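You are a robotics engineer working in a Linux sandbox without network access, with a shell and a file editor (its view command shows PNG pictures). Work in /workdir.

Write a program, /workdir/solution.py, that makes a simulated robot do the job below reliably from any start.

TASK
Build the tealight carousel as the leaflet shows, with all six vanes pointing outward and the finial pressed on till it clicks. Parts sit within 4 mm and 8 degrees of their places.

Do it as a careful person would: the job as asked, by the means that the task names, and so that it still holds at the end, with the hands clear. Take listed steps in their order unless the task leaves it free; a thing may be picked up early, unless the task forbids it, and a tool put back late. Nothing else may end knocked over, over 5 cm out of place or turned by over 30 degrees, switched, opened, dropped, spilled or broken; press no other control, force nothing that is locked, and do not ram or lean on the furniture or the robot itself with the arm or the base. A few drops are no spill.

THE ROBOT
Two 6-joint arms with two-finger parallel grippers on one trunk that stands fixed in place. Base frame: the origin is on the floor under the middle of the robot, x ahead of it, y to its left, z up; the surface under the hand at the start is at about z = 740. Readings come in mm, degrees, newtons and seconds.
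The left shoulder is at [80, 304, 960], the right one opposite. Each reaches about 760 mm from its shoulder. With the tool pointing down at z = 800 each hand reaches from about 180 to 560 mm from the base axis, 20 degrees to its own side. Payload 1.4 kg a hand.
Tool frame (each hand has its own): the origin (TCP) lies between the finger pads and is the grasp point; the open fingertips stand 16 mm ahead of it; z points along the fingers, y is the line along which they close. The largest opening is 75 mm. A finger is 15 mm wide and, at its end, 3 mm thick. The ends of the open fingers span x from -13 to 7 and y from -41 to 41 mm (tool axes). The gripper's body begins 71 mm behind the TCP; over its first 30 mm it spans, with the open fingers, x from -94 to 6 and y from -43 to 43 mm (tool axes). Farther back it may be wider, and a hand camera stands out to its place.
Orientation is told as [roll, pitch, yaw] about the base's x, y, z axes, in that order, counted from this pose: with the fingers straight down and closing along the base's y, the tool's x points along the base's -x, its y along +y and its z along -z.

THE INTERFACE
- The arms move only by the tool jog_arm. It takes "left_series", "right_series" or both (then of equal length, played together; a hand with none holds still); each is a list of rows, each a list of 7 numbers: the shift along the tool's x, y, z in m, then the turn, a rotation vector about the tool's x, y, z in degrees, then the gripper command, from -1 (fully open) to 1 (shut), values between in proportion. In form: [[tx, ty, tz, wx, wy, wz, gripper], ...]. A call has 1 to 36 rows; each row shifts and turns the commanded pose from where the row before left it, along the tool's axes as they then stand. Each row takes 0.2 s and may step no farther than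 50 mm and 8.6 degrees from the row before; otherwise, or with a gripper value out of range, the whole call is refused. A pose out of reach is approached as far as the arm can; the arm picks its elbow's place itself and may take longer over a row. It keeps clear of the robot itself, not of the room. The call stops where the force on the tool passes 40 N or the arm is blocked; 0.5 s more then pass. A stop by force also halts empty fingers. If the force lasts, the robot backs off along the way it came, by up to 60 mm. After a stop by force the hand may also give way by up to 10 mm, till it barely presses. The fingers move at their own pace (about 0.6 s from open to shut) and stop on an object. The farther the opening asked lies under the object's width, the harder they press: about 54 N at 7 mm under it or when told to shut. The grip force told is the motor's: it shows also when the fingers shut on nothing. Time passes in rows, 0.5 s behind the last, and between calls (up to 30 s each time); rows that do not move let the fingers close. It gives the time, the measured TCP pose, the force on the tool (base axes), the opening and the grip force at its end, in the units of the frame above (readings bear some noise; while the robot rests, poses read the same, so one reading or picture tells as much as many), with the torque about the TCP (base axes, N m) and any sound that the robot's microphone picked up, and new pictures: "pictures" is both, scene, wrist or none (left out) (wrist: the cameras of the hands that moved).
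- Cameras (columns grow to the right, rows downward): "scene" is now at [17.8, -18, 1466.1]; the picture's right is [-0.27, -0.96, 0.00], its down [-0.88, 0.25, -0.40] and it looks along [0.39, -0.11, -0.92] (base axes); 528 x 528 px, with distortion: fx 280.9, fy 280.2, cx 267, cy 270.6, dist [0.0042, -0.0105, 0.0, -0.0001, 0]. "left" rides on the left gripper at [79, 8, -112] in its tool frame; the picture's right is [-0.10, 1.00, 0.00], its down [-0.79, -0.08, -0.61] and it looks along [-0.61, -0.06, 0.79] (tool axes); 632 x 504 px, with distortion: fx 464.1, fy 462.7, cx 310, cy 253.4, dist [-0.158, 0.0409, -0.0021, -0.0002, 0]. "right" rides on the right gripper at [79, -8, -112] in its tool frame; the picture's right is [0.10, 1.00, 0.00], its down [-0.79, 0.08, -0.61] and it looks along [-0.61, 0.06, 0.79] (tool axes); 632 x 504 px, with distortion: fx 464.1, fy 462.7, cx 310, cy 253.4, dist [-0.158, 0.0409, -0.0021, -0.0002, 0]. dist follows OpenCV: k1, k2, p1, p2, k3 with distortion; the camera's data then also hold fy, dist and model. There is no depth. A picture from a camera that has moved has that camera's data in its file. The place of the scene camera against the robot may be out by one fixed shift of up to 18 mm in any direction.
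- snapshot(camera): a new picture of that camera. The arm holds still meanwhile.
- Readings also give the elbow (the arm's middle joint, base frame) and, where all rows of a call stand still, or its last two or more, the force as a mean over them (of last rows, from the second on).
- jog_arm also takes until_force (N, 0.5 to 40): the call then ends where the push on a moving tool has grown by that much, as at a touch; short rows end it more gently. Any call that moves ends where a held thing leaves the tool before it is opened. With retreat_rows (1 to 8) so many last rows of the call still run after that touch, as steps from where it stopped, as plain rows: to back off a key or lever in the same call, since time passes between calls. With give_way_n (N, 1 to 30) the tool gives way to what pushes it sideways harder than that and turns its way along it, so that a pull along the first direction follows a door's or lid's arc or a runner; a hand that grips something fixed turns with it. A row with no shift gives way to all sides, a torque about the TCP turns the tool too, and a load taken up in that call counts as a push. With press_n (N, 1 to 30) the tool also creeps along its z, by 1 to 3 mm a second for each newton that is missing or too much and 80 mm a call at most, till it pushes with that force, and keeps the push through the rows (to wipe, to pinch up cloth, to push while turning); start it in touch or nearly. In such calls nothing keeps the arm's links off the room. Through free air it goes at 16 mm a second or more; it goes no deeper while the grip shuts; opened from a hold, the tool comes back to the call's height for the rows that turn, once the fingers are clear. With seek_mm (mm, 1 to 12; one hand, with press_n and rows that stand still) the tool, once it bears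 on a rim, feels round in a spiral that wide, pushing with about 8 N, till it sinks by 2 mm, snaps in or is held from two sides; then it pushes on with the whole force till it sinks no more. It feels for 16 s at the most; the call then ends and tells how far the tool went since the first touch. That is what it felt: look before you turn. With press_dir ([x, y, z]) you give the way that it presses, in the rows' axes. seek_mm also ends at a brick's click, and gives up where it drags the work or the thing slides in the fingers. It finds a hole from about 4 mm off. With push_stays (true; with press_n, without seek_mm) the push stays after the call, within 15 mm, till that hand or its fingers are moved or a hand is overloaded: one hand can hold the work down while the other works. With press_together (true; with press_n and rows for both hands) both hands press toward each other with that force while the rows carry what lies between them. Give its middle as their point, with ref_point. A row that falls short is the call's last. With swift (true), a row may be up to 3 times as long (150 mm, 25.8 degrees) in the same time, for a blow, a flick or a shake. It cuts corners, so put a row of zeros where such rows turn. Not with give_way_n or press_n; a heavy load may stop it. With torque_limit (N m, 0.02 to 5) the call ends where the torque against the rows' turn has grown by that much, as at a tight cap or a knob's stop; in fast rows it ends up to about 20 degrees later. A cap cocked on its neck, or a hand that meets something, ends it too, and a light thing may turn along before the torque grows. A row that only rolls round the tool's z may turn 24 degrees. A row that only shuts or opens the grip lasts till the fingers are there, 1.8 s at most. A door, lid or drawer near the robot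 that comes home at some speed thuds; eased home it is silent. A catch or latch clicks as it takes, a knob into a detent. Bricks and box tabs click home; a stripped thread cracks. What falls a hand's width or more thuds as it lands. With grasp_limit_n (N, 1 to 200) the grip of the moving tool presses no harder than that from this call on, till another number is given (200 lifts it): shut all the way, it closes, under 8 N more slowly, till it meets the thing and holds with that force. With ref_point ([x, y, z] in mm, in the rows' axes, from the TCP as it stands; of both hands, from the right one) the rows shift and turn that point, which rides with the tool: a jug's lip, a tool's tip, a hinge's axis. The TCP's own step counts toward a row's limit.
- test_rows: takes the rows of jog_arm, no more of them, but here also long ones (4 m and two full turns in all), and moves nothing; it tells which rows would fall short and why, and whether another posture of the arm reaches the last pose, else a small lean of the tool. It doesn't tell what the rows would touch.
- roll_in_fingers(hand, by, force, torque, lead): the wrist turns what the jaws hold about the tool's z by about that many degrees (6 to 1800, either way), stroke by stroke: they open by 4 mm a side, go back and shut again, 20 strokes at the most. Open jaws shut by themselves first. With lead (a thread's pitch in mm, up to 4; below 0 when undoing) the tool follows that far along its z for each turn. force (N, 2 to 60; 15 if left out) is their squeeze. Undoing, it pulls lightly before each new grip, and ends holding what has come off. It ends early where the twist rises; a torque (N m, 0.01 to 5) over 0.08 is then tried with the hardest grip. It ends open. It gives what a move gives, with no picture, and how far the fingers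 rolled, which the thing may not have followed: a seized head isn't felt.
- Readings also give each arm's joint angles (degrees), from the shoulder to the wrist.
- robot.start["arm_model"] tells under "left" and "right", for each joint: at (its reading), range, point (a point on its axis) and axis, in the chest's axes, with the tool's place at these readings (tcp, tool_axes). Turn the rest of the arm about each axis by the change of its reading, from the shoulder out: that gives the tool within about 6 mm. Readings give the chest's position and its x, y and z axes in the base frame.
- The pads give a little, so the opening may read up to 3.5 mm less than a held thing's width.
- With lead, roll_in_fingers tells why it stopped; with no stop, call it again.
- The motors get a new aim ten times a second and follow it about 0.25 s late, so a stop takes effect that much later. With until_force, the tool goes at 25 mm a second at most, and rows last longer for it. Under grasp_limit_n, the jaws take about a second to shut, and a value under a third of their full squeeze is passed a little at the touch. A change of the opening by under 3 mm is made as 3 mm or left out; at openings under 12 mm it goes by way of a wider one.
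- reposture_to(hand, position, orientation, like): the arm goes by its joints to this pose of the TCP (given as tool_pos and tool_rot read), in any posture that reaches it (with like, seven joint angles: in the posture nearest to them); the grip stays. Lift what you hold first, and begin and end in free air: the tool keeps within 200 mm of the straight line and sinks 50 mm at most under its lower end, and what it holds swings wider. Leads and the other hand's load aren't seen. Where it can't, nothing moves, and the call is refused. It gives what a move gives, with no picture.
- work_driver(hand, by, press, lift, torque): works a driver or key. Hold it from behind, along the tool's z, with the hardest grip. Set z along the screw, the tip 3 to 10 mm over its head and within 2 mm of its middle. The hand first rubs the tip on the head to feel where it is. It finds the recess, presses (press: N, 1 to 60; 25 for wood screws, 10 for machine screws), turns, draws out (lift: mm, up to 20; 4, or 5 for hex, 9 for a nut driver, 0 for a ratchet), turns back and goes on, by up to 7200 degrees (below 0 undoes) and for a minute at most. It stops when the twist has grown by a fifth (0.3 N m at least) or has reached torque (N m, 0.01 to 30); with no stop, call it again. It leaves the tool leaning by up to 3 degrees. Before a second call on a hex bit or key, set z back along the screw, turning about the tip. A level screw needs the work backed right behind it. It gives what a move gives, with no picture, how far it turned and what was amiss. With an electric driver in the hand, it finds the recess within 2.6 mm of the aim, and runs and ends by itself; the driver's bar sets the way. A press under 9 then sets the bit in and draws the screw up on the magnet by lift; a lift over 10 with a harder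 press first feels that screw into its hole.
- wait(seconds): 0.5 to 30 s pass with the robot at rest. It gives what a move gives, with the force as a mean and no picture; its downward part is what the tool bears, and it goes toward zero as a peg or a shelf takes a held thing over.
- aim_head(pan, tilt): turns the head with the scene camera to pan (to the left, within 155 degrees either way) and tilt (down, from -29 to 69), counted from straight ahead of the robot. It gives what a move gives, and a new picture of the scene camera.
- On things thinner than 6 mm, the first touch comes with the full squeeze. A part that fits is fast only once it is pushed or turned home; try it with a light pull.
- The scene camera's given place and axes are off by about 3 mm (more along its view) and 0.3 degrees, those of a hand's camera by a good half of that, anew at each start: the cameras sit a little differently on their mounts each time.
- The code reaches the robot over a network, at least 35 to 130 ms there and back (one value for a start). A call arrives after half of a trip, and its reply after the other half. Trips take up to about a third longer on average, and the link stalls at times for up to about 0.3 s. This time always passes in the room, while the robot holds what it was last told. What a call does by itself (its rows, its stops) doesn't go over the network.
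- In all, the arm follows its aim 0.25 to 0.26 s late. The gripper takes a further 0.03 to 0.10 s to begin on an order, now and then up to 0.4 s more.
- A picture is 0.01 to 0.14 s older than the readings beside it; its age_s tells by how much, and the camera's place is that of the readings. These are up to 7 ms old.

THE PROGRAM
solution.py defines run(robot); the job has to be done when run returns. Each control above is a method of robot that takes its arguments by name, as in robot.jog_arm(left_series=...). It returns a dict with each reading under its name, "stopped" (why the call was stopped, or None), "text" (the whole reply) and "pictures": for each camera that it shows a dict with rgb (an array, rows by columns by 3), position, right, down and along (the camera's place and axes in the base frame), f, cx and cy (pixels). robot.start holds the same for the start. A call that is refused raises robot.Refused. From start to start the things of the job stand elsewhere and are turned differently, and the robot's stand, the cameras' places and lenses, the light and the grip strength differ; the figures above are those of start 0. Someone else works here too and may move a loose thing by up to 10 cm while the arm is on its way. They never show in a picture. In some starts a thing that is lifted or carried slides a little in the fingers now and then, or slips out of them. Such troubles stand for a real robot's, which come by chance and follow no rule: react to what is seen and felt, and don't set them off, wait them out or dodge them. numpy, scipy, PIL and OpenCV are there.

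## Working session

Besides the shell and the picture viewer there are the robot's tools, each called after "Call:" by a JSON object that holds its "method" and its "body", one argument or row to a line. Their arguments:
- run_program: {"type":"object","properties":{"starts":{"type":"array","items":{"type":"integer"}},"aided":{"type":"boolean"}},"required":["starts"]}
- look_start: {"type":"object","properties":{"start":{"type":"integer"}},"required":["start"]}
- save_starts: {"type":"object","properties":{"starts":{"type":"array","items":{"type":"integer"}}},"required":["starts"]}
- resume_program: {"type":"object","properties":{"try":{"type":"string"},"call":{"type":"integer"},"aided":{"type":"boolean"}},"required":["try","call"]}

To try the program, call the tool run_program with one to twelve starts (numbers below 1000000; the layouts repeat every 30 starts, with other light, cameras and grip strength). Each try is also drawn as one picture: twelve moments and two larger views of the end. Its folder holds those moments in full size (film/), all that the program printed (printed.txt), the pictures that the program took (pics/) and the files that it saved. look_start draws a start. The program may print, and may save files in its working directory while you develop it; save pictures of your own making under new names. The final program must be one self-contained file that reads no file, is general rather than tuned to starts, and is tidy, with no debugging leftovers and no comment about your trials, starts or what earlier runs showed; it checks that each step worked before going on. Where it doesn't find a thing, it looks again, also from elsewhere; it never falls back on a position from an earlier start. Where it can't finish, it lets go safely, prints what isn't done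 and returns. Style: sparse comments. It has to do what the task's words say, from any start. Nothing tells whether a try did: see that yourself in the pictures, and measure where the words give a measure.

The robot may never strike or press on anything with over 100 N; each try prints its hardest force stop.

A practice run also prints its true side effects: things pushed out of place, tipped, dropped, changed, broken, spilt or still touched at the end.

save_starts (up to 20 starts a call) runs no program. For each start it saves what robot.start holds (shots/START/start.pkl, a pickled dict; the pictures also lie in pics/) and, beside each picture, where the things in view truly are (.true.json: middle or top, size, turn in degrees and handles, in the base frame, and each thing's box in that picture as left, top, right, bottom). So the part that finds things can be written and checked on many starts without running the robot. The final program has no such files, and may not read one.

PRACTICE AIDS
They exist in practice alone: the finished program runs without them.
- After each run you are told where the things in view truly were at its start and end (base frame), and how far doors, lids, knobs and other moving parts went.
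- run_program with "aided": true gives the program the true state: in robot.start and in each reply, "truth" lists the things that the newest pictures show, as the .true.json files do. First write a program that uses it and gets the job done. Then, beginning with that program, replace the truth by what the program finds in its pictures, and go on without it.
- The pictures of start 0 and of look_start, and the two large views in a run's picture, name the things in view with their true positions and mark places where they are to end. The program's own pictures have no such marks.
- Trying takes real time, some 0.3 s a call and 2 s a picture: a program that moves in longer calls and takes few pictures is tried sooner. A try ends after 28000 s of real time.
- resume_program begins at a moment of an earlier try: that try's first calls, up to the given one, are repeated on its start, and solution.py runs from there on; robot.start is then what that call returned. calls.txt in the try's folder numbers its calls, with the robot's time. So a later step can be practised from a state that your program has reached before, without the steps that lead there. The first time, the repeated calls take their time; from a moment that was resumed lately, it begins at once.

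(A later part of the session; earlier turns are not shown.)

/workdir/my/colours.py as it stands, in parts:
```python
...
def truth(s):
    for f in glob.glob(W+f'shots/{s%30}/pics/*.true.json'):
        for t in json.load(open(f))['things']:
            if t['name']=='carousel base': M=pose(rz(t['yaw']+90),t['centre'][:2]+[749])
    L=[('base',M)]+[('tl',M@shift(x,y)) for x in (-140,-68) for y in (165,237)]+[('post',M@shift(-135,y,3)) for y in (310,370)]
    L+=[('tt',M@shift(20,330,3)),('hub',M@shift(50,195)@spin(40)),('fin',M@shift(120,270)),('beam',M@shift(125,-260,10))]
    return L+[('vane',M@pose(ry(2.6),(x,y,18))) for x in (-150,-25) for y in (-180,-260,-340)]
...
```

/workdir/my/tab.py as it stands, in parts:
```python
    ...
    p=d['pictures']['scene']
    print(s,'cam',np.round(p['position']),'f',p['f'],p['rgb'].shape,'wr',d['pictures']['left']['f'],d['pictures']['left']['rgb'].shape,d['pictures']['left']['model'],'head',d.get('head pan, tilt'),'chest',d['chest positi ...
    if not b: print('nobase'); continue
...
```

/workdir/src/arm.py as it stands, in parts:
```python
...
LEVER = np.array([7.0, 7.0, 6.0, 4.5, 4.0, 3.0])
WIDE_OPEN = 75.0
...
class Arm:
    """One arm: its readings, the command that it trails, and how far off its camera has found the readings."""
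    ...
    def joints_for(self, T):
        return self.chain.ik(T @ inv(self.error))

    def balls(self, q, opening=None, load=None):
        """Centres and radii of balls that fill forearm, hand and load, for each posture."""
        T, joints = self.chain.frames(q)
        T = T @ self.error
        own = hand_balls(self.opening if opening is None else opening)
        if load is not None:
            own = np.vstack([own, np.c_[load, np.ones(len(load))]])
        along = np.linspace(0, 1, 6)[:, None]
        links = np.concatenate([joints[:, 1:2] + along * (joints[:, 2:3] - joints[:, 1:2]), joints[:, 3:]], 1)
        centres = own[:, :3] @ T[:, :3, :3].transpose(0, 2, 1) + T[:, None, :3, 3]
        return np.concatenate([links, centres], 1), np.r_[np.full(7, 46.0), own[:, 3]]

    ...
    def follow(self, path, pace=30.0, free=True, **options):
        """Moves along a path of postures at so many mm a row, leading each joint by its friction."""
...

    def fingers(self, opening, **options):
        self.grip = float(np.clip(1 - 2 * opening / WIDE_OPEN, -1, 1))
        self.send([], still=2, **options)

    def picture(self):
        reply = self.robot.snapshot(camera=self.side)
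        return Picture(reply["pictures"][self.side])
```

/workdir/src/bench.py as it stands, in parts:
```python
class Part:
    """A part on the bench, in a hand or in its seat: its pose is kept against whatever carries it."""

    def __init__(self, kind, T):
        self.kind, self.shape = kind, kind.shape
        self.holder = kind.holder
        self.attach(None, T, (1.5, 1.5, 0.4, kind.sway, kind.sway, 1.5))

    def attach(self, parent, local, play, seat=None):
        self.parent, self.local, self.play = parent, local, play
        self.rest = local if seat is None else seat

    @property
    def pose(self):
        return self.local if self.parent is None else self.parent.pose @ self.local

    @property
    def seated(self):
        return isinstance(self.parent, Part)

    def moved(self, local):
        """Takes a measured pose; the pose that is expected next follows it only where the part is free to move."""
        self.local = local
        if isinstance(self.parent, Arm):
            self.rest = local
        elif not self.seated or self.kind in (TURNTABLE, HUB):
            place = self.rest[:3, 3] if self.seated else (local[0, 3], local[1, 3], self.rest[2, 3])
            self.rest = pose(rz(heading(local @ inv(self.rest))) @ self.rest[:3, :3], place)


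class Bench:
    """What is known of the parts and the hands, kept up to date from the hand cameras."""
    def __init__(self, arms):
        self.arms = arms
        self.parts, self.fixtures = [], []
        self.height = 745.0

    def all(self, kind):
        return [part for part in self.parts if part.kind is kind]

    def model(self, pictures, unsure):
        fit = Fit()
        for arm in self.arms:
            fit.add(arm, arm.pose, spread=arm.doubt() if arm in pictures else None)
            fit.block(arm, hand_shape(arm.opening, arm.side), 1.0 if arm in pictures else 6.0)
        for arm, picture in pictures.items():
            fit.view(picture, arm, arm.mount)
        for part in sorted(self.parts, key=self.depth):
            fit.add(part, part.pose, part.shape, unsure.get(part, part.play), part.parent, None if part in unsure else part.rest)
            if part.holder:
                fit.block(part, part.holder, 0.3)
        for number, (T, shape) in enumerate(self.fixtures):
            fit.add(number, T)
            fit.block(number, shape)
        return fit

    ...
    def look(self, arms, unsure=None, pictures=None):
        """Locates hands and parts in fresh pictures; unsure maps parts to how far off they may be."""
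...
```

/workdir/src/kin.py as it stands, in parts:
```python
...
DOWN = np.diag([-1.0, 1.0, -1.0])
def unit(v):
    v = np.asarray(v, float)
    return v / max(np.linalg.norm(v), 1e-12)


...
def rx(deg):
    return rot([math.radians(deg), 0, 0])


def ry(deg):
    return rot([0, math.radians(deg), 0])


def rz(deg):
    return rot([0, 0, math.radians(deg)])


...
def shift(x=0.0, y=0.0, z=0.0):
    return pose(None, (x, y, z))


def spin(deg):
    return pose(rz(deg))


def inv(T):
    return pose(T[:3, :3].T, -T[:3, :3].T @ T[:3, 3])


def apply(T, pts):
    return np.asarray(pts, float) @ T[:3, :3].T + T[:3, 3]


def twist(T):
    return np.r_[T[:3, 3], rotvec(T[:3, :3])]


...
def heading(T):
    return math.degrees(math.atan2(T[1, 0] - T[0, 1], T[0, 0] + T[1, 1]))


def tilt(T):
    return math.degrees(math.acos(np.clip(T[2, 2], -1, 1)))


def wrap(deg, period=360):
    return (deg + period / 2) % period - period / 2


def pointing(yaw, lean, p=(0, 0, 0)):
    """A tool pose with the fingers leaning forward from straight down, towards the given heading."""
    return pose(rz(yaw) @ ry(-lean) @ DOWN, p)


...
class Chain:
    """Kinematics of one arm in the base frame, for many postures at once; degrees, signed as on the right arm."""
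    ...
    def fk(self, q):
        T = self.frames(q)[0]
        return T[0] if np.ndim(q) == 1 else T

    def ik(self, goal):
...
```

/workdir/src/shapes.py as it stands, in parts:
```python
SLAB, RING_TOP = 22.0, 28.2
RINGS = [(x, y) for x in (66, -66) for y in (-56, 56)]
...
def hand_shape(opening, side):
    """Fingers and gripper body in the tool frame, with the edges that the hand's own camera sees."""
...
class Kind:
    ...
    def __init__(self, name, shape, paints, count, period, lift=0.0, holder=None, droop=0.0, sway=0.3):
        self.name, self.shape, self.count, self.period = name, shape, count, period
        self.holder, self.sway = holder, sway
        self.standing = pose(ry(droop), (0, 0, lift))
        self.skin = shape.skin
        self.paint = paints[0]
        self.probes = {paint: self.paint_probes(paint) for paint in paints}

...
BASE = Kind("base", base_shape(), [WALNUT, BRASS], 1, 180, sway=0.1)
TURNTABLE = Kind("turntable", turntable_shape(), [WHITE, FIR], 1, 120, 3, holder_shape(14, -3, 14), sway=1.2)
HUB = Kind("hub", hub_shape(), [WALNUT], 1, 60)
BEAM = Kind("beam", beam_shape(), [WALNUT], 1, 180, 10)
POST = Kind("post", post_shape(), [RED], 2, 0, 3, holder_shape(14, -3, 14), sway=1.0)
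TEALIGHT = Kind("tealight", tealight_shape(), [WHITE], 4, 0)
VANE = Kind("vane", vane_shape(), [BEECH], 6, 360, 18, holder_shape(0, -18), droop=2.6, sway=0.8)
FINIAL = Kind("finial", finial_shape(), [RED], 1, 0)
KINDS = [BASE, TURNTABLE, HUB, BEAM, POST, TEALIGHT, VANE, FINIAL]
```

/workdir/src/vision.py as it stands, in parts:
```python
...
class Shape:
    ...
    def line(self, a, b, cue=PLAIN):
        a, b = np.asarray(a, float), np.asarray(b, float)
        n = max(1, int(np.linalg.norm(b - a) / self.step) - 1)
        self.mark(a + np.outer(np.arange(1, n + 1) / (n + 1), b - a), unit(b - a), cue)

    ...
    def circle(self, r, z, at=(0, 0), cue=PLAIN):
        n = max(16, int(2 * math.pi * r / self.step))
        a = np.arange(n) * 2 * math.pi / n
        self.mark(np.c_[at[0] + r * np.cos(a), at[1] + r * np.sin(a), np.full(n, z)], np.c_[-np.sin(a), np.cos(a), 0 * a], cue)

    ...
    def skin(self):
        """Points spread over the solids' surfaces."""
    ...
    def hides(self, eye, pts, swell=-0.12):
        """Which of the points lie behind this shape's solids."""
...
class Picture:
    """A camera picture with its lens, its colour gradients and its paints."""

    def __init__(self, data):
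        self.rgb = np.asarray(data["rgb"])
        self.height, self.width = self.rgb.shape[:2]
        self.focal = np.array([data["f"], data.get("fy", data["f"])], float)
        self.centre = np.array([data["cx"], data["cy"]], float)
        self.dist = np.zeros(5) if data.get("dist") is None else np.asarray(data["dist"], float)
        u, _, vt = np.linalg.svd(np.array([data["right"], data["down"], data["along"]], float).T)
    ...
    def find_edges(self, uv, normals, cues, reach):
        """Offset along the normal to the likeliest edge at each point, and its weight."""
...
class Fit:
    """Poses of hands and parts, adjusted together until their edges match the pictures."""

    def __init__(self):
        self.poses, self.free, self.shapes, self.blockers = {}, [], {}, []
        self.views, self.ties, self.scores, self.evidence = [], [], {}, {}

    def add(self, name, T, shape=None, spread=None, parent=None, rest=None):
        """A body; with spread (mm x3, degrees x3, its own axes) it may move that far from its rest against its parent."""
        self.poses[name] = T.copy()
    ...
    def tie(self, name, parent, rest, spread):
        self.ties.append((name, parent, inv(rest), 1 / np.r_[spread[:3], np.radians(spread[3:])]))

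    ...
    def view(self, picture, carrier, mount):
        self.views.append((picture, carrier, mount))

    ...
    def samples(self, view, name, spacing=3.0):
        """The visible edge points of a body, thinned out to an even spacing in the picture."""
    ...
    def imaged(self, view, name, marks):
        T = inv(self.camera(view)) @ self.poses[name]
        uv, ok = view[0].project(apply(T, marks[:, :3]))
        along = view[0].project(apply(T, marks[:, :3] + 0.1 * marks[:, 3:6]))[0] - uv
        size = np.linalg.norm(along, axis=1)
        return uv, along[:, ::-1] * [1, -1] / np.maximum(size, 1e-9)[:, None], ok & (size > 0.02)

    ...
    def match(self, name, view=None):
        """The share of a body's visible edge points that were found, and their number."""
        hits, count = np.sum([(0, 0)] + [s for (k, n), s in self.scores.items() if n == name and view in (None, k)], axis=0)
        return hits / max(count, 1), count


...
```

```bash
cd /workdir && cat > src/paths.py <<'E'
TRAVEL_GAP = 24.0


class Room:
    """The free space of one arm among the parts, the bench and the other arm."""

    def __init__(self, bench, arm, ignore=(), alone=False):
        self.arm, self.bench = arm, bench
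        solids = bench.solids(but=(arm.held, *ignore))
        self.tree = cKDTree(np.vstack([apply(T, shape.skin) for T, shape in solids]), leafsize=32, balanced_tree=False)
        other = bench.other(arm)
        self.others = None if alone else other.balls(other.q, load=other.load())

    def clearance(self, q, opening=None, load=None):
        """The least gap around the arm, for each posture."""
        centres, radii = self.arm.balls(q, opening, load)
        gaps = np.minimum(self.bench.headroom(centres), self.tree.query(centres, distance_upper_bound=80)[0])
        if self.others is not None:
            apart = cdist(centres.reshape(-1, 3), self.others[0][0]) - self.others[1] - 15
            gaps = np.minimum(gaps, apart.min(1).reshape(gaps.shape))
        return (gaps - radii).min(1)

    def route(self, goal):
        """A path of postures to the goal that keeps clear of everything, or None."""
        arm, load = self.arm, self.arm.load()
        ends = np.array([arm.q, goal])
        spare = self.clearance(ends, load=load)
        if spare[1] < 0:
            return None

        def free(q):
            away = cdist(q * LEVER, ends * LEVER)
            return self.clearance(q, load=load) >= np.minimum((spare - 2 + 0.15 * away).min(1), TRAVEL_GAP)

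        def between(a, b):
            q = np.linspace(a, b, int(np.linalg.norm((b - a) * LEVER) / 14) + 3)
            return free(q[1::4]).all() and free(q).all()

        if between(*ends):
            return [goal]
        random = np.random.default_rng(0)
        for spread in (1, 2, 3):
            nodes = arm.chain.fk(ends[0] + np.clip(random.uniform(-0.4, 1.4, (500, 1)), 0, 1) * (ends[1] - ends[0]))
            nodes[:, :3, 3] += (random.normal(0, 35, (500, 3)) + [0, 0, 50]) * spread * random.uniform(0.2, 1.3, (500, 1))
            nodes[:, :3, :3] = Rotation.from_rotvec(random.normal(0, 0.08 * spread, (500, 3))).as_matrix() @ nodes[:, :3, :3]
            nodes = arm.chain.ik(nodes)
            nodes = nodes[arm.chain.margin(nodes) > 3]
            nodes = np.vstack([ends, nodes[free(nodes)][:70]])
            costs = cdist(nodes * LEVER, nodes * LEVER) + 60
            costs[0, 1] = costs[1, 0] = 0
            known = set()
            for _ in range(250):
                before = dijkstra(costs, indices=1, return_predecessors=True)[1]
                if before[0] < 0:
                    break
                path = [0]
                while path[-1] != 1:
                    path.append(before[path[-1]])
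                for a, b in zip(path, path[1:]):
                    if (a, b) not in known and not between(nodes[a], nodes[b]):
                        costs[a, b] = costs[b, a] = 0
                        break
                    known.add((a, b))
                else:
                    return nodes[path[1:]]
        return None

    def viewpoint(self, points, beside=None, distances=(220, 270, 340, 420)):
        """A posture from which the camera sees the points, if need be from another side than the eye beside."""
        arm, focus = self.arm, points.mean(0)
        poses, costs = [], []
        for bearing in range(-180, 180, 10):
            for dip in (12, 20, 28, 36, 46, 58):
                sight = rz(bearing) @ ry(dip) @ [1, 0, 0]
                apart = 1 if beside is None else np.linalg.norm(np.cross(sight, unit(focus - beside)))
                for distance in distances:
                    for above in (4, 14):
                        hand = pointing(bearing, 52 - dip + above)
                        hand[:3, 3] = focus - distance * sight - apply(hand, arm.mount[:3, 3])
                        poses.append(hand)
                        costs.append(distance / 10 + 70 * (1 - apart) + abs(dip - 28) / 4)
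        q = arm.joints_for(np.array(poses))
        costs = np.array(costs) - 0.4 * np.minimum(arm.chain.margin(q), 15) + 0.05 * np.abs(q[:, 5])
        order = [k for k in np.argsort(costs) if arm.chain.margin(q[k]) > 4][:160]
        best, least = None, np.inf
        for k in np.array(order, int)[self.clearance(q[order]) > TRAVEL_GAP + 6] if order else []:
            if costs[k] < least:
                cost = costs[k] + 60 * np.mean(self.bench.hidden(apply(poses[k], arm.mount[:3, 3]), points, arm))
                if cost < least:
                    best, least = q[k], cost
        return best
E
python3 - <<'E'
p='/workdir/src/arm.py'; s=open(p).read()
s=s.replace('''    def balls(self, q''','''    def load(self):
        """Points of the held part in the tool frame."""
        return None if self.held is None else apply(self.held.local, self.held.kind.sparse)

    def balls(self, q''')
open(p,'w').write(s)
p='/workdir/src/shapes.py'; s=open(p).read()
s=s.replace('''        self.paint = paints[0]
''','''        self.sparse = self.skin[np.unique(np.round(self.skin / 9), axis=0, return_index=True)[1]]
        self.paint = paints[0]
''')
open(p,'w').write(s)
p='/workdir/src/bench.py'; s=open(p).read()
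s=s.replace('''    def model(self, pictures, unsure):''','''    def other(self, arm):
        return self.arms[self.arms[0] is arm]

    def solids(self, but=()):
        bodies = [(part.pose, shape) for part in self.parts for shape in (part.shape, part.holder) if shape and part not in but]
        return bodies + self.fixtures

    def hidden(self, eye, points, arm):
        """Which points are out of sight from one arm's camera at this place."""
        other = self.other(arm)
        bodies = self.solids() + [(other.pose, hand_shape(other.opening, other.side))]
        return np.any([shape.hides(apply(inv(T), eye), apply(inv(T), points)) for T, shape in bodies], axis=0)

    def headroom(self, points):
        """Height over the bench; around the parts' area it counts as cluttered, and behind it as walled."""
        x, y, _ = np.moveaxis(apply(inv(self.frame), points), -1, 0)
        low, high = self.extent
        aside = np.maximum(low[1] - y, y - high[1])
        above = points[..., 2] - self.height
        return np.minimum(np.minimum(above, np.maximum(70 - aside, above - 120)), high[0] + 65 - x)

    def measure_area(self):
        self.frame = spin(wrap(heading(self.all(BASE)[0].pose), 180))
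        points = np.vstack([apply(inv(self.frame) @ part.pose, part.kind.sparse) for part in self.parts])
        self.extent = points.min(0), points.max(0)

    def model(self, pictures, unsure):''')
s=s.replace('''            fit.add(part, part.pose, part.shape, unsure.get(part, part.play), part.parent, None if part in unsure else part.rest)
''','''            spread, rest = (unsure[part], part.local) if part in unsure else (part.play, part.rest)
            fit.add(part, part.pose, part.shape, spread, part.parent, rest)
            if part.held:
                fit.ties.pop()
                fit.tie(part.parent, part, inv(rest), spread)
''')
s=s.replace('''    def moved(self, local):''','''    @property
    def held(self):
        return isinstance(self.parent, Arm)

    def moved(self, local):''')
s=s.replace("        if isinstance(self.parent, Arm):\n            self.rest = local","        if self.held:\n            self.rest = local")
s=s.replace('''        self.height = 745.0
''','''        self.height = 745.0
        self.frame = self.extent = None
''')
open(p,'w').write(s)
E
cat > src/job.py <<'E'
class Trouble(Exception):
    pass


class Grip:
    """How a kind of part is held: which point of the fingers meets it where, and from which sides."""

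    def __init__(self, depth, height, width, leans, best, force=200, turns=range(0, 360, 10), offsets=(0,), sways=(0,), lift=30):
        self.width, self.force, self.lift = width, force, lift
        self.opening = min(width + 26, 60)
        grasps = [(turn, lean, offset, sway) for turn in turns for lean in leans for offset in offsets for sway in sways]
        self.poses = np.array([shift(0, offset, height) @ pointing(turn, lean) @ pose(rx(sway)) @ shift(0.3 * (depth - 10), 0, -depth)
                               for turn, lean, offset, sway in grasps])
        self.costs = np.array([0.4 * abs(lean - best) + 1.5 * abs(sway) for _, lean, _, sway in grasps])


GRIPS = {
    TEALIGHT: Grip(12, 13.8, 38, range(0, 45, 5), 10, force=25),
    TURNTABLE: Grip(2, 180, 8.8, range(10, 55, 5), 25, lift=45),
    POST: Grip(2, 132, 14, range(10, 50, 5), 20, lift=45),
    BEAM: Grip(8, 7, 26, range(-30, 45, 10), 15, turns=(-90, 90), offsets=(-28, 28), sways=range(-15, 16, 5)),
    HUB: Grip(7, 30, 22, range(0, 45, 5), 20),
    VANE: Grip(8, 12, 13, range(0, 45, 5), 20, turns=(0,), lift=40),
    FINIAL: Grip(7, 15, 19, range(10, 50, 5), 25),
}


class Seat:
    """Where a part belongs on another, how deep it goes in, and how it may be turned there."""

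    def __init__(self, kind, parent, local, depth, turns=range(0, 360, 10), play=(0.15, 0.15, 0.3, 0.5, 0.5, 1)):
        self.kind, self.parent, self.local, self.depth, self.play = kind, parent, local, depth, play
        self.turns = np.array([spin(turn) for turn in turns])

    @property
    def pose(self):
        return self.parent.pose @ self.local


class Job:
    def __init__(self, robot):
        self.robot = robot
        self.arms = [Arm(robot, side) for side in ("left", "right")]
        self.bench = Bench(self.arms)

    def travel(self, arm, goal):
        path = Room(self.bench, arm).route(goal)
        if path is None:
            self.park(self.bench.other(arm))
            path = Room(self.bench, arm).route(goal)
        if path is None or not arm.follow(path):
            raise Trouble(f"the {arm.side} arm found no way")

    def park(self, arm):
        swing = 25 if arm.side == "left" else -25
        goal = arm.chain.ik(pointing(swing, 10, np.r_[(arm.chain.foot + rz(swing) @ [230, 0, 0])[:2], self.bench.height + 300]))
        if np.abs(goal - arm.q).max() > 3:
            path = Room(self.bench, arm).route(goal)
            if path is None or not arm.follow(path):
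                raise Trouble(f"the {arm.side} arm found no way back")

    def ease(self, arm, poses):
        """The cost of each series of hand poses for the arm's joints; infinite where one is out of reach."""
        q = arm.joints_for(poses).reshape(*poses.shape[:-2], 6)
        margin = arm.chain.margin(q).min(0)
        return np.where(margin > 4, np.maximum(20 - margin, 0) + 0.12 * (np.abs(q[0, ..., 5]) + np.abs(q[0, ..., 4] - 90)), np.inf)

    def clear(self, room, poses, opening):
        stations = np.linspace(*room.arm.joints_for(poses[[0, -1]]), 6)
        return room.clearance(stations, opening).min()

    def placings(self, seat, grasps):
        """For each turn in the seat and each grasp: the hand's pose when seated, hovering and drawn back."""
        seated = (seat.pose @ seat.turns)[:, None] @ grasps
        return np.array([seated, shift(z=seat.depth + 30) @ seated, seated @ shift(z=-50)])

    def choose_grasp(self, part, seat):
        """The arm and the grasp that suit both the part's place and its seat best, or None."""
        grip, options = GRIPS[part.kind], []
        grasps = part.pose @ grip.poses
        picks = np.array([grasps, shift(z=grip.lift) @ grasps, grasps @ shift(z=-70)])
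        for arm in self.arms:
            costs = self.ease(arm, picks) + grip.costs
            usable = np.argsort(costs)[:min(90, np.isfinite(costs).sum())]
            if len(usable):
                room = Room(self.bench, arm, [part], alone=True)
                gaps = np.array([self.clear(room, picks[:, k], grip.opening) for k in usable])
                places = self.placings(seat, grip.poses[usable])
                totals = self.ease(arm, places) + costs[usable] + np.where(gaps > 1, 2 * np.maximum(10 - gaps, 0), np.inf)
                options += [(totals[t, k], arm, usable[k], room, places[:, t, k]) for t, k in zip(*np.nonzero(np.isfinite(totals)))]
        for _, arm, k, room, places in sorted(options, key=lambda option: option[0])[:300]:
            if self.clear(room, places, grip.width + 12) > 0:
                return arm, grip.poses[k]
        return None

    def choose_turn(self, arm, seat):
        places = self.placings(seat, inv(arm.held.local)[None])[:, :, 0]
        costs, room = self.ease(arm, places), Room(self.bench, arm, alone=True)
        for k in np.nonzero(np.isfinite(costs))[0]:
            costs[k] += 2 * max(12 - self.clear(room, places[:, k], arm.opening + 12), 0)
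        if not np.isfinite(costs.min()):
            raise Trouble("its seat is out of reach")
        return seat.turns[np.argmin(costs)]

    def pick(self, arm, part, grasp):
        grip, bench = GRIPS[part.kind], self.bench
        arm.fingers(grip.opening)
        self.travel(arm, arm.joints_for(part.pose @ grasp @ shift(z=-70)))
        bench.look([arm])
        arm.line(part.pose @ grasp @ shift(z=-15))
        bench.look([arm])
        arm.reach(part.pose @ grasp, shift(z=-15), 1.2)
        bench.look([arm])
        local = inv(arm.pose) @ part.pose
        arm.fingers(0, grasp_limit_n=grip.force)
        if part.holder:
            bench.fixtures.append((part.pose, part.holder))
            part.holder = None
        local[1, 3] -= apply(local, grasp[:3, 3])[1]
        arm.held = part
        part.attach(arm, local, (0.5, 0.15, 0.5, 0.3, 0.7, 0.4))
        arm.line(shift(z=grip.lift) @ arm.pose, pace=6)
        bench.look([arm], {part: (1.5, 0.4, 1.5, 1.5, 3, 2)})

    def watch(self, arm, points):
        """Brings the other hand's camera to where it sees the points from the side."""
        other = self.bench.other(arm)
        other.fingers(WIDE_OPEN)
        goal = Room(self.bench, other).viewpoint(points, (arm.pose @ arm.mount)[:3, 3])
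        if goal is None:
            return [arm]
        self.travel(other, goal)
        return [arm, other]

    def hover(self, arm, seat):
        part = arm.held
        turn = self.choose_turn(arm, seat)
        self.travel(arm, arm.joints_for(seat.pose @ shift(z=seat.depth + 30) @ turn @ inv(part.local)))
        self.bench.look([arm])
        arm.line(seat.pose @ shift(z=seat.depth + 12) @ turn @ inv(part.local))
        ring = np.array([rz(a) @ [14, 0, z] for a in range(0, 360, 45) for z in (seat.depth + 2, seat.depth + 12)])
        eyes = self.watch(arm, apply(seat.pose, ring))
        self.bench.look(eyes)
        return turn, eyes
E
python3 - <<'E'
p='/workdir/src/arm.py'; s=open(p).read()
s=s.replace('''    def fingers(self''','''    def reach(self, T, back, tolerance, point=(0, 0, 0), tries=4):
        """Brings a point of the hand to its place by the readings, approaching afresh until it is near enough."""
        offset = np.zeros(3)
        for attempt in range(tries):
            if attempt:
                self.line(shift(*offset) @ T @ back)
            self.line(shift(*offset) @ T, pace=5)
            miss = apply(T, point) - apply(self.pose, point)
            self.note('reach', miss)
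            if np.linalg.norm(miss) < tolerance:
                return True
            offset += 0.7 * miss
        return False

    def note(self, *args):
        pass

    def fingers(self''')
open(p,'w').write(s)
E
cat > my/harness.py <<'E'
import pickle, os, time, sys
np.set_printoptions(precision=2, suppress=True, linewidth=200)
cv2.setNumThreads(1)
OUT = open('out.txt', 'w', buffering=1)
def log(*a):
    print(*[np.round(x, 2) if isinstance(x, (float, np.floating)) else x for x in a], file=OUT)
class Counted:
    def __init__(self, robot, n=0):
        self._r, self.n, self.start, self.truth, self.t = robot, n, robot.start, None, 0
        self.Refused = robot.Refused
    def __getattr__(self, name):
        f = getattr(self._r, name)
        def call(**k):
            r = f(**k); self.n += 1
            if r.get('stopped'): log('  STOPPED', self.n, r['stopped'])
            if name != 'snapshot':
                self.t = r.get('time', self.t)
                extra = [l for l in r['text'].split('\n') if not l.startswith(('time:', 'left_', 'right_', 'chest ', 'head pan')) and l.strip()]
                if extra: log('  text', self.n, ' | '.join(extra)[:400])
            return r
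        return call
def deg6(t): return t * [1, 1, 1, 57.3, 57.3, 57.3]
def overlay(fit, view):
    pic = view[0]; im = cv2.resize(pic.rgb[:, :, ::-1], None, fx=1.5, fy=1.5, interpolation=cv2.INTER_CUBIC)
    for n in fit.shapes:
        p = fit.samples(view, n)
        if not len(p): continue
        uv, nr, _ = fit.imaged(view, n, p); off, w = pic.find_edges(uv, nr, p[:, 6:], 1.5)
        for (u, v), o, ww in zip(uv, off, w):
            cv2.circle(im, (int(((u + 0.5) * 1.5 - 0.5) * 16), int(((v + 0.5) * 1.5 - 0.5) * 16)), 8, (0, 255, 0) if abs(o) < 0.8 and ww > 0.25 else (255, 0, 255), -1, cv2.LINE_AA, 4)
    return im[::-1, ::-1]
STATE = {}
def state_of(job):
    b = job.bench; names = {k: i for i, k in enumerate(KINDS)}
    ref = lambda p: None if p is None else p.side if isinstance(p, Arm) else b.parts.index(p)
    arms = [{**{k: v for k, v in vars(a).items() if k not in ('robot', 'chain', 'held', 'reply')}, 'chain': vars(a.chain), 'held': ref(a.held)} for a in job.arms]
    parts = [{**{k: v for k, v in vars(p).items() if k not in ('shape',)}, 'kind': names[p.kind], 'holder': p.holder is not None, 'parent': ref(p.parent)} for p in b.parts]
    fixtures = [(T, [i for i, k in enumerate(KINDS) if k.holder is s][0]) for T, s in b.fixtures]
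    return dict(arms=arms, parts=parts, fixtures=fixtures, bench={k: v for k, v in vars(b).items() if k not in ('arms', 'parts', 'fixtures')}, n=getattr(job.robot, 'n', 0))
def job_from(st, robot=None):
    job = Job.__new__(Job); job.robot = robot; job.arms = []
    for d in st['arms']:
        a = Arm.__new__(Arm); vars(a).update(d); a.chain = Chain.__new__(Chain); vars(a.chain).update(d['chain']); a.robot = robot; job.arms.append(a)
    b = job.bench = Bench(job.arms); vars(b).update(st['bench'])
    b.fixtures = [(T, KINDS[i].holder) for T, i in st['fixtures']]
    b.parts = [Part.__new__(Part) for _ in st['parts']]
    deref = lambda r: None if r is None else job.arms[r == 'right'] if isinstance(r, str) else b.parts[r]
    for p, d in zip(b.parts, st['parts']):
        vars(p).update(d); p.kind = KINDS[d['kind']]; p.shape = p.kind.shape; p.holder = p.kind.holder if d['holder'] else None; p.parent = deref(d['parent'])
    for a in job.arms: a.held = deref(a.held)
    return job
def checkpoint(job, tag=''):
    pickle.dump(state_of(job), open(f'state_{job.robot.n}.pkl', 'wb')); log('CHECKPOINT', job.robot.n, tag)
def resumed(robot, run, n):
    return job_from(pickle.load(open(f'/workdir/runs/{run}/state_{n}.pkl', 'rb')), Counted(robot, n))
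_look = Bench.look
def traced_look(self, arms, unsure=None, pictures=None, **k):
    job = STATE['job']; t0 = time.process_time()
    pictures = pictures or {arm: arm.picture() for arm in arms}
    before = {a: a.pose for a in arms}; held = {a.held: a.held.local for a in self.arms if a.held}
    st = state_of(job); st['unsure'] = {self.parts.index(p): v for p, v in (unsure or {}).items()}
    st['pictures'] = {a.side: {**{k: v for k, v in vars(p).items() if k not in ('soft', 'gradients', 'paints', 'rgb')}, 'png': cv2.imencode('.png', p.rgb)[1]} for a, p in pictures.items()}
    n = job.robot.n
    if STATE.get('keep', True): pickle.dump(st, open(f'look_{n}.pkl', 'wb'))
    fit = _look(self, arms, unsure, pictures, **k)
    text = ''
    for i, (_, a, _) in enumerate(fit.views):
        h, c = np.sum([(0, 0)] + [s for (j, p), s in fit.scores.items() if j == i and p.parent is not a], axis=0)
        d = deg6(twist(inv(before[a]) @ a.pose)); text += f' {a.side[0]} {h}/{c} d={np.linalg.norm(d[:3]):.1f}mm,{np.linalg.norm(d[3:]):.1f}°'
    for p, l in held.items(): text += f' held {fit.match(p)[0]:.2f}/{fit.match(p)[1]} {deg6(twist(l @ inv(p.local))).round(1)}'
    bad = [f'{p.kind.name}{self.parts.index(p)}:{fit.match(p)[0]:.2f}/{fit.match(p)[1]}' for p in self.parts if fit.match(p)[1] > 25 and fit.match(p)[0] < 0.6]
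    log(f'  look {n}{text}', *bad, f'{time.process_time() - t0:.1f}s')
    return fit
Bench.look = traced_look
Arm.note = lambda self, *a: log('   ', *a)
def truth_map(job, truth):
    t = [t for t in truth if t['name'] == 'carousel base'][0]
    M = pose(rz(wrap(t['yaw'] + 90, 180)), t['centre'][:2] + [749]); b = job.bench; b.height = 749.0
    L = [(BASE, 0, 0, 0)] + [(TEALIGHT, x, y, 0) for x in (-140, -68) for y in (165, 237)] + [(POST, -135, y, 0) for y in (310, 370)]
    L += [(TURNTABLE, 20, 330, 0), (HUB, 50, 195, 40), (FINIAL, 120, 270, 0), (BEAM, 125, -260, 0)] + [(VANE, x, y, 0) for x in (-150, -25) for y in (-180, -260, -340)]
    b.parts = [Part(k, M @ shift(x, y) @ spin(a) @ k.standing) for k, x, y, a in L]; b.measure_area()
def aided_start(robot):
    job = STATE['job'] = Job(Counted(robot))
    s = int(os.getcwd().split('start')[-1]) % 30
    import json, glob
    truth_map(job, [t for f in glob.glob(f'/workdir/shots/{s}/pics/*.true.json') for t in json.load(open(f))['things']])
    for a, y in zip(job.arms, (-35, 0)):
        a.follow([a.joints_for(pointing(y, 0, np.r_[(a.chain.foot + rz(y) @ [235, 0, 0])[:2], 1010]))]); job.bench.look([a])
    return job
def offset_of(part, seat):
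    T = inv(seat.pose) @ part.pose
    return f'off {T[:3, 3].round(2)} tilt {(T[:2, 2] * 57.3).round(2)} yaw {heading(T):.1f}'
E
cat > my/exp6.py <<'E'
def run(robot):
    job = aided_start(robot); b = job.bench; base = b.all(BASE)[0]
    s = int(os.getcwd().split('start')[-1])
    kind, seat = [(TEALIGHT, Seat(TEALIGHT, base, shift(66, 56, SLAB), 6.2)), (POST, Seat(POST, base, shift(0, 80, 8), 14)), (TURNTABLE, Seat(TURNTABLE, base, shift(0, 0, 1), 21, (0, 120, 240)))][s % 3]
    part = b.all(kind)[0]
    t0 = time.process_time(); arm, grasp = job.choose_grasp(part, seat); log('grasp', arm.side, tilt(grasp @ pose(DOWN)), heading(part.pose @ grasp @ pose(DOWN)), time.process_time() - t0)
    job.pick(arm, part, grasp); log('opening', arm.opening); checkpoint(job, 'picked')
    turn, eyes = job.hover(arm, seat); log(offset_of(part, seat), len(eyes)); checkpoint(job, 'hover')
    goal = seat.pose @ shift(z=seat.depth + 2) @ turn @ inv(part.local)
    arm.reach(goal, inv(goal) @ shift(z=10) @ goal, 0.5, part.local[:3, 3], 6); log(offset_of(part, seat))
    b.look(eyes); log(offset_of(part, seat)); checkpoint(job, 'above')
E
cat > my/b.sh <<'E'
#!/bin/bash
cd /workdir; my/build.sh src/kin.py src/vision.py src/shapes.py src/arm.py src/bench.py src/paths.py src/job.py "$@"
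E
chmod +x my/b.sh; my/b.sh my/harness.py my/exp6.py
cat > my/sim_plan.py <<'E'
exec(open('/workdir/my/dev.py').read())
os.chdir('/tmp'); _ov=overlay
exec(open('/workdir/my/harness.py').read()); overlay=_ov
class R: pass
for s in [int(a) for a in sys.argv[1:]] or range(30):
    r=R(); r.start=pickle.load(open(W+f'shots/{s}/start.pkl','rb')); job=Job(r); b=job.bench
    truth_map(job,[t for f in glob.glob(W+f'shots/{s}/pics/*.true.json') for t in json.load(open(f))['things']])
    base=b.all(BASE)[0]; tt=b.all(TURNTABLE)[0]; hub=b.all(HUB)[0]; out=[]; t0=time.time()
    steps=[(p,Seat(TEALIGHT,base,shift(*at,SLAB),6.2)) for p,at in zip(b.all(TEALIGHT),RINGS)]+[(tt,Seat(TURNTABLE,base,shift(0,0,1),21,(0,120,240)))]
    steps+=[(p,Seat(POST,base,shift(0,y,8),14)) for p,y in zip(b.all(POST),(80,-80))]+[(b.all(BEAM)[0],Seat(BEAM,base,shift(0,0,162),76,(0,180))),(hub,Seat(HUB,tt,shift(0,0,193),45,range(30,390,60)))]
    steps+=[(v,Seat(VANE,hub,shift(36,0,16),14,(0,))) for v in b.all(VANE)]+[(b.all(FINIAL)[0],Seat(FINIAL,tt,shift(0,0,229),9))]
    for p,seat in steps:
        if p.kind is VANE: hub.local=inv(tt.pose)@base.pose@shift(0,0,194)@spin(30)
        c=job.choose_grasp(p,seat)
        out.append(p.kind.name[:2]+(':--' if c is None else f':{c[0].side[0]}{tilt(c[1]@pose(DOWN)):.0f}'))
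        if p.holder: b.fixtures.append((p.pose,p.holder)); p.holder=None
        p.attach(seat.parent,seat.local@(spin(0) if p.kind is not VANE else shift(-72,0,0)@spin(180)),seat.play)
    print(s,base.pose[:2,3],*out,f'{time.time()-t0:.0f}s')
E
python3 my/sim_plan.py 0 2 4 9 12 19 20 22 28
```

```text
0 [ 479. -201.] te:r10 te:r15 te:r10 te:r10 tu:r45 po:r20 po:r30 be:r18 hu:r30 va:r25 va:r25 va:r25 va:r30 va:r30 va:r25 fi:r45 3s
2 [ 460. -205.] te:r10 te:r10 te:r10 te:r10 tu:r45 po:r20 po:r30 be:r18 hu:r30 va:-- va:r25 va:r25 va:r25 va:r25 va:r25 fi:r40 3s
4 [ 464. -127.] te:r10 te:r25 te:r10 te:l10 tu:l45 po:r30 po:r40 be:r18 hu:r30 va:-- va:-- va:r25 va:r25 va:r30 va:r30 fi:l45 3s
9 [ 517. -187.] te:r15 te:r25 te:r10 te:r15 tu:-- po:r25 po:r35 be:-- hu:r30 va:r30 va:r30 va:r35 va:r35 va:r35 va:r35 fi:-- 3s
12 [ 461. -165.] te:r10 te:r10 te:r10 te:r10 tu:l50 po:r25 po:r35 be:r14 hu:r30 va:-- va:r20 va:r25 va:r25 va:r25 va:r25 fi:r45 3s
19 [470. -43.] te:r15 te:r25 te:r20 te:l10 tu:l35 po:l20 po:-- be:r18 hu:l40 va:-- va:-- va:-- va:r35 va:r35 va:r35 fi:l40 2s
20 [ 411. -176.] te:r10 te:r10 te:r5 te:r10 tu:l45 po:r20 po:r30 be:r40 hu:r25 va:-- va:-- va:r20 va:r20 va:r20 va:r20 fi:r35 3s
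22 [ 516. -165.] te:r15 te:r25 te:r10 te:r20 tu:-- po:r30 po:r40 be:-- hu:r35 va:-- va:r30 va:r30 va:r35 va:r35 va:r35 fi:-- 3s
28 [ 467. -171.] te:r10 te:r15 te:r10 te:r10 tu:l50 po:r25 po:r35 be:r14 hu:r30 va:-- va:r25 va:r25 va:r25 va:r25 va:r25 fi:r45 3s
```

Call:
{"method": "run_program", "body": {
  "starts": [0,1,2],
  "aided": true
}}

```text
start 0: the program ran to its end; ended at 60 s after 34 calls; force stops 0; side effects: carousel light1 is still touched; carousel light1 does not stay where it was left; picture: runs/008_start0/film.png
truly, at the start (base frame, mm): carousel base middle [479.0, -201.0, 763.0], turned -87.0 degrees; tree turntable middle [482.0, 130.0, 871.0], turned -87.0 degrees; tealight middle [330.0, -43.0, 757.0], turned -87.0 degrees; tealight middle [327.0, 28.0, 757.0], turned -87.0 degrees; tealight middle [402.0, -40.0, 757.0], turned -87.0 degrees; tealight middle [398.0, 32.0, 757.0], turned -87.0 degrees; turned post middle [328.0, 102.0, 836.0], turned -87.0 degrees; turned post middle [325.0, 161.0, 836.0], turned -87.0 degrees; top beam middle [617.0, -454.0, 765.0], turned -87.0 degrees; spoked hub middle [519.0, -4.0, 767.0], turned -77.0 degrees; fan vane middle [375.0, -387.0, 769.0], turned 3.0 degrees; fan vane middle [379.0, -467.0, 769.0], turned 3.0 degrees; fan vane middle [383.0, -546.0, 769.0], turned 3.0 degrees; fan vane middle [499.0, -380.0, 769.0], turned 3.0 degrees; fan vane middle [504.0, -460.0, 769.0], turned 3.0 degrees; fan vane middle [508.0, -540.0, 769.0], turned 3.0 degrees
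truly, at the end (base frame, mm): carousel base middle [479.0, -201.0, 763.0], turned -87.0 degrees; tree turntable middle [482.0, 130.0, 871.0], turned -87.0 degrees; tealight middle [542.0, -142.0, 791.0], turned -108.0 degrees; tealight middle [327.0, 28.0, 757.0], turned -87.0 degrees; tealight middle [402.0, -40.0, 757.0], turned -87.0 degrees; tealight middle [398.0, 32.0, 757.0], turned -87.0 degrees; turned post middle [328.0, 102.0, 836.0], turned -87.0 degrees; turned post middle [325.0, 161.0, 836.0], turned -87.0 degrees; top beam middle [617.0, -454.0, 765.0], turned -87.0 degrees; spoked hub middle [519.0, -4.0, 767.0], turned -77.0 degrees; fan vane middle [375.0, -387.0, 769.0], turned 3.0 degrees; fan vane middle [379.0, -467.0, 769.0], turned 3.0 degrees; fan vane middle [383.0, -546.0, 769.0], turned 3.0 degrees; fan vane middle [499.0, -380.0, 769.0], turned 3.0 degrees; fan vane middle [504.0, -460.0, 769.0], turned 3.0 degrees; fan vane middle [508.0, -540.0, 769.0], turned 3.0 degrees

start 1: the program ran to its end; ended at 71 s after 39 calls; force stops 0; side effects: carousel post1 is still touched; picture: runs/008_start1/film.png
truly, at the start (base frame, mm): carousel base middle [466.0, -201.0, 763.0], turned -91.0 degrees; tree turntable middle [491.0, 128.0, 871.0], turned -91.0 degrees; tealight middle [329.0, -34.0, 757.0], turned -91.0 degrees; tealight middle [330.0, 38.0, 757.0], turned -91.0 degrees; tealight middle [401.0, -35.0, 757.0], turned -91.0 degrees; tealight middle [402.0, 37.0, 757.0], turned -91.0 degrees; turned post middle [336.0, 111.0, 836.0], turned -91.0 degrees; turned post middle [337.0, 171.0, 836.0], turned -91.0 degrees; top beam middle [586.0, -463.0, 765.0], turned -91.0 degrees; spoked hub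 middle [519.0, -7.0, 767.0], turned -81.0 degrees; fan vane middle [349.0, -379.0, 769.0], turned -1.0 degrees; fan vane middle [348.0, -459.0, 769.0], turned -1.0 degrees; fan vane middle [346.0, -539.0, 769.0], turned -1.0 degrees; fan vane middle [474.0, -381.0, 769.0], turned -1.0 degrees; fan vane middle [473.0, -461.0, 769.0], turned -1.0 degrees; fan vane middle [471.0, -541.0, 769.0], turned -1.0 degrees
truly, at the end (base frame, mm): carousel base middle [466.0, -201.0, 763.0], turned -91.0 degrees; tree turntable middle [491.0, 128.0, 871.0], turned -91.0 degrees; tealight middle [329.0, -34.0, 757.0], turned -91.0 degrees; tealight middle [330.0, 38.0, 757.0], turned -91.0 degrees; tealight middle [401.0, -35.0, 757.0], turned -91.0 degrees; tealight middle [402.0, 37.0, 757.0], turned -91.0 degrees; turned post middle [468.0, -122.0, 859.0], turned -136.0 degrees; turned post middle [337.0, 171.0, 836.0], turned -91.0 degrees; top beam middle [586.0, -463.0, 765.0], turned -91.0 degrees; spoked hub middle [519.0, -7.0, 767.0], turned -81.0 degrees; fan vane middle [349.0, -379.0, 769.0], turned -1.0 degrees; fan vane middle [348.0, -459.0, 769.0], turned -1.0 degrees; fan vane middle [347.0, -539.0, 769.0], turned -1.0 degrees; fan vane middle [474.0, -381.0, 769.0], turned -1.0 degrees; fan vane middle [473.0, -461.0, 769.0], turned -1.0 degrees; fan vane middle [471.0, -541.0, 769.0], turned -1.0 degrees

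start 2: the program ran to its end; ended at 61 s after 34 calls; force stops 0; side effects: carousel table is still touched; carousel table does not stay where it was left; picture: runs/008_start2/film.png
truly, at the start (base frame, mm): carousel base middle [460.0, -205.0, 763.0], turned -90.0 degrees; tree turntable middle [480.0, 125.0, 871.0], turned -90.0 degrees; tealight middle [320.0, -40.0, 757.0], turned -90.0 degrees; tealight middle [320.0, 32.0, 757.0], turned -90.0 degrees; tealight middle [392.0, -40.0, 757.0], turned -90.0 degrees; tealight middle [392.0, 32.0, 757.0], turned -90.0 degrees; turned post middle [325.0, 105.0, 836.0], turned -90.0 degrees; turned post middle [325.0, 165.0, 836.0], turned -90.0 degrees; top beam middle [585.0, -465.0, 765.0], turned -90.0 degrees; spoked hub middle [510.0, -10.0, 767.0], turned -80.0 degrees; fan vane middle [347.0, -385.0, 769.0], turned 0.0 degrees; fan vane middle [347.0, -465.0, 769.0], turned 0.0 degrees; fan vane middle [347.0, -545.0, 769.0], turned 0.0 degrees; fan vane middle [472.0, -385.0, 769.0], turned 0.0 degrees; fan vane middle [472.0, -465.0, 769.0], turned 0.0 degrees; fan vane middle [472.0, -545.0, 769.0], turned 0.0 degrees
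truly, at the end (base frame, mm): carousel base middle [460.0, -205.0, 763.0], turned -90.0 degrees; tree turntable middle [461.0, -206.0, 893.0], turned -90.0 degrees; tealight middle [320.0, -40.0, 757.0], turned -90.0 degrees; tealight middle [320.0, 32.0, 757.0], turned -90.0 degrees; tealight middle [392.0, 32.0, 757.0], turned -90.0 degrees; top beam middle [585.0, -465.0, 765.0], turned -90.0 degrees; spoked hub middle [510.0, -10.0, 767.0], turned -80.0 degrees; fan vane middle [347.0, -385.0, 769.0], turned 0.0 degrees; fan vane middle [347.0, -465.0, 769.0], turned 0.0 degrees; fan vane middle [347.0, -545.0, 769.0], turned 0.0 degrees; fan vane middle [472.0, -385.0, 769.0], turned 0.0 degrees; fan vane middle [472.0, -465.0, 769.0], turned 0.0 degrees; fan vane middle [472.0, -545.0, 769.0], turned 0.0 degrees; finial middle [580.0, 65.0, 764.0], turned -90.0 degrees; carousel board middle [450.0, -205.0, 753.0], turned -90.0 degrees; carousel leaflet middle [799.0, -440.0, 873.0], turned -100.0 degrees
```

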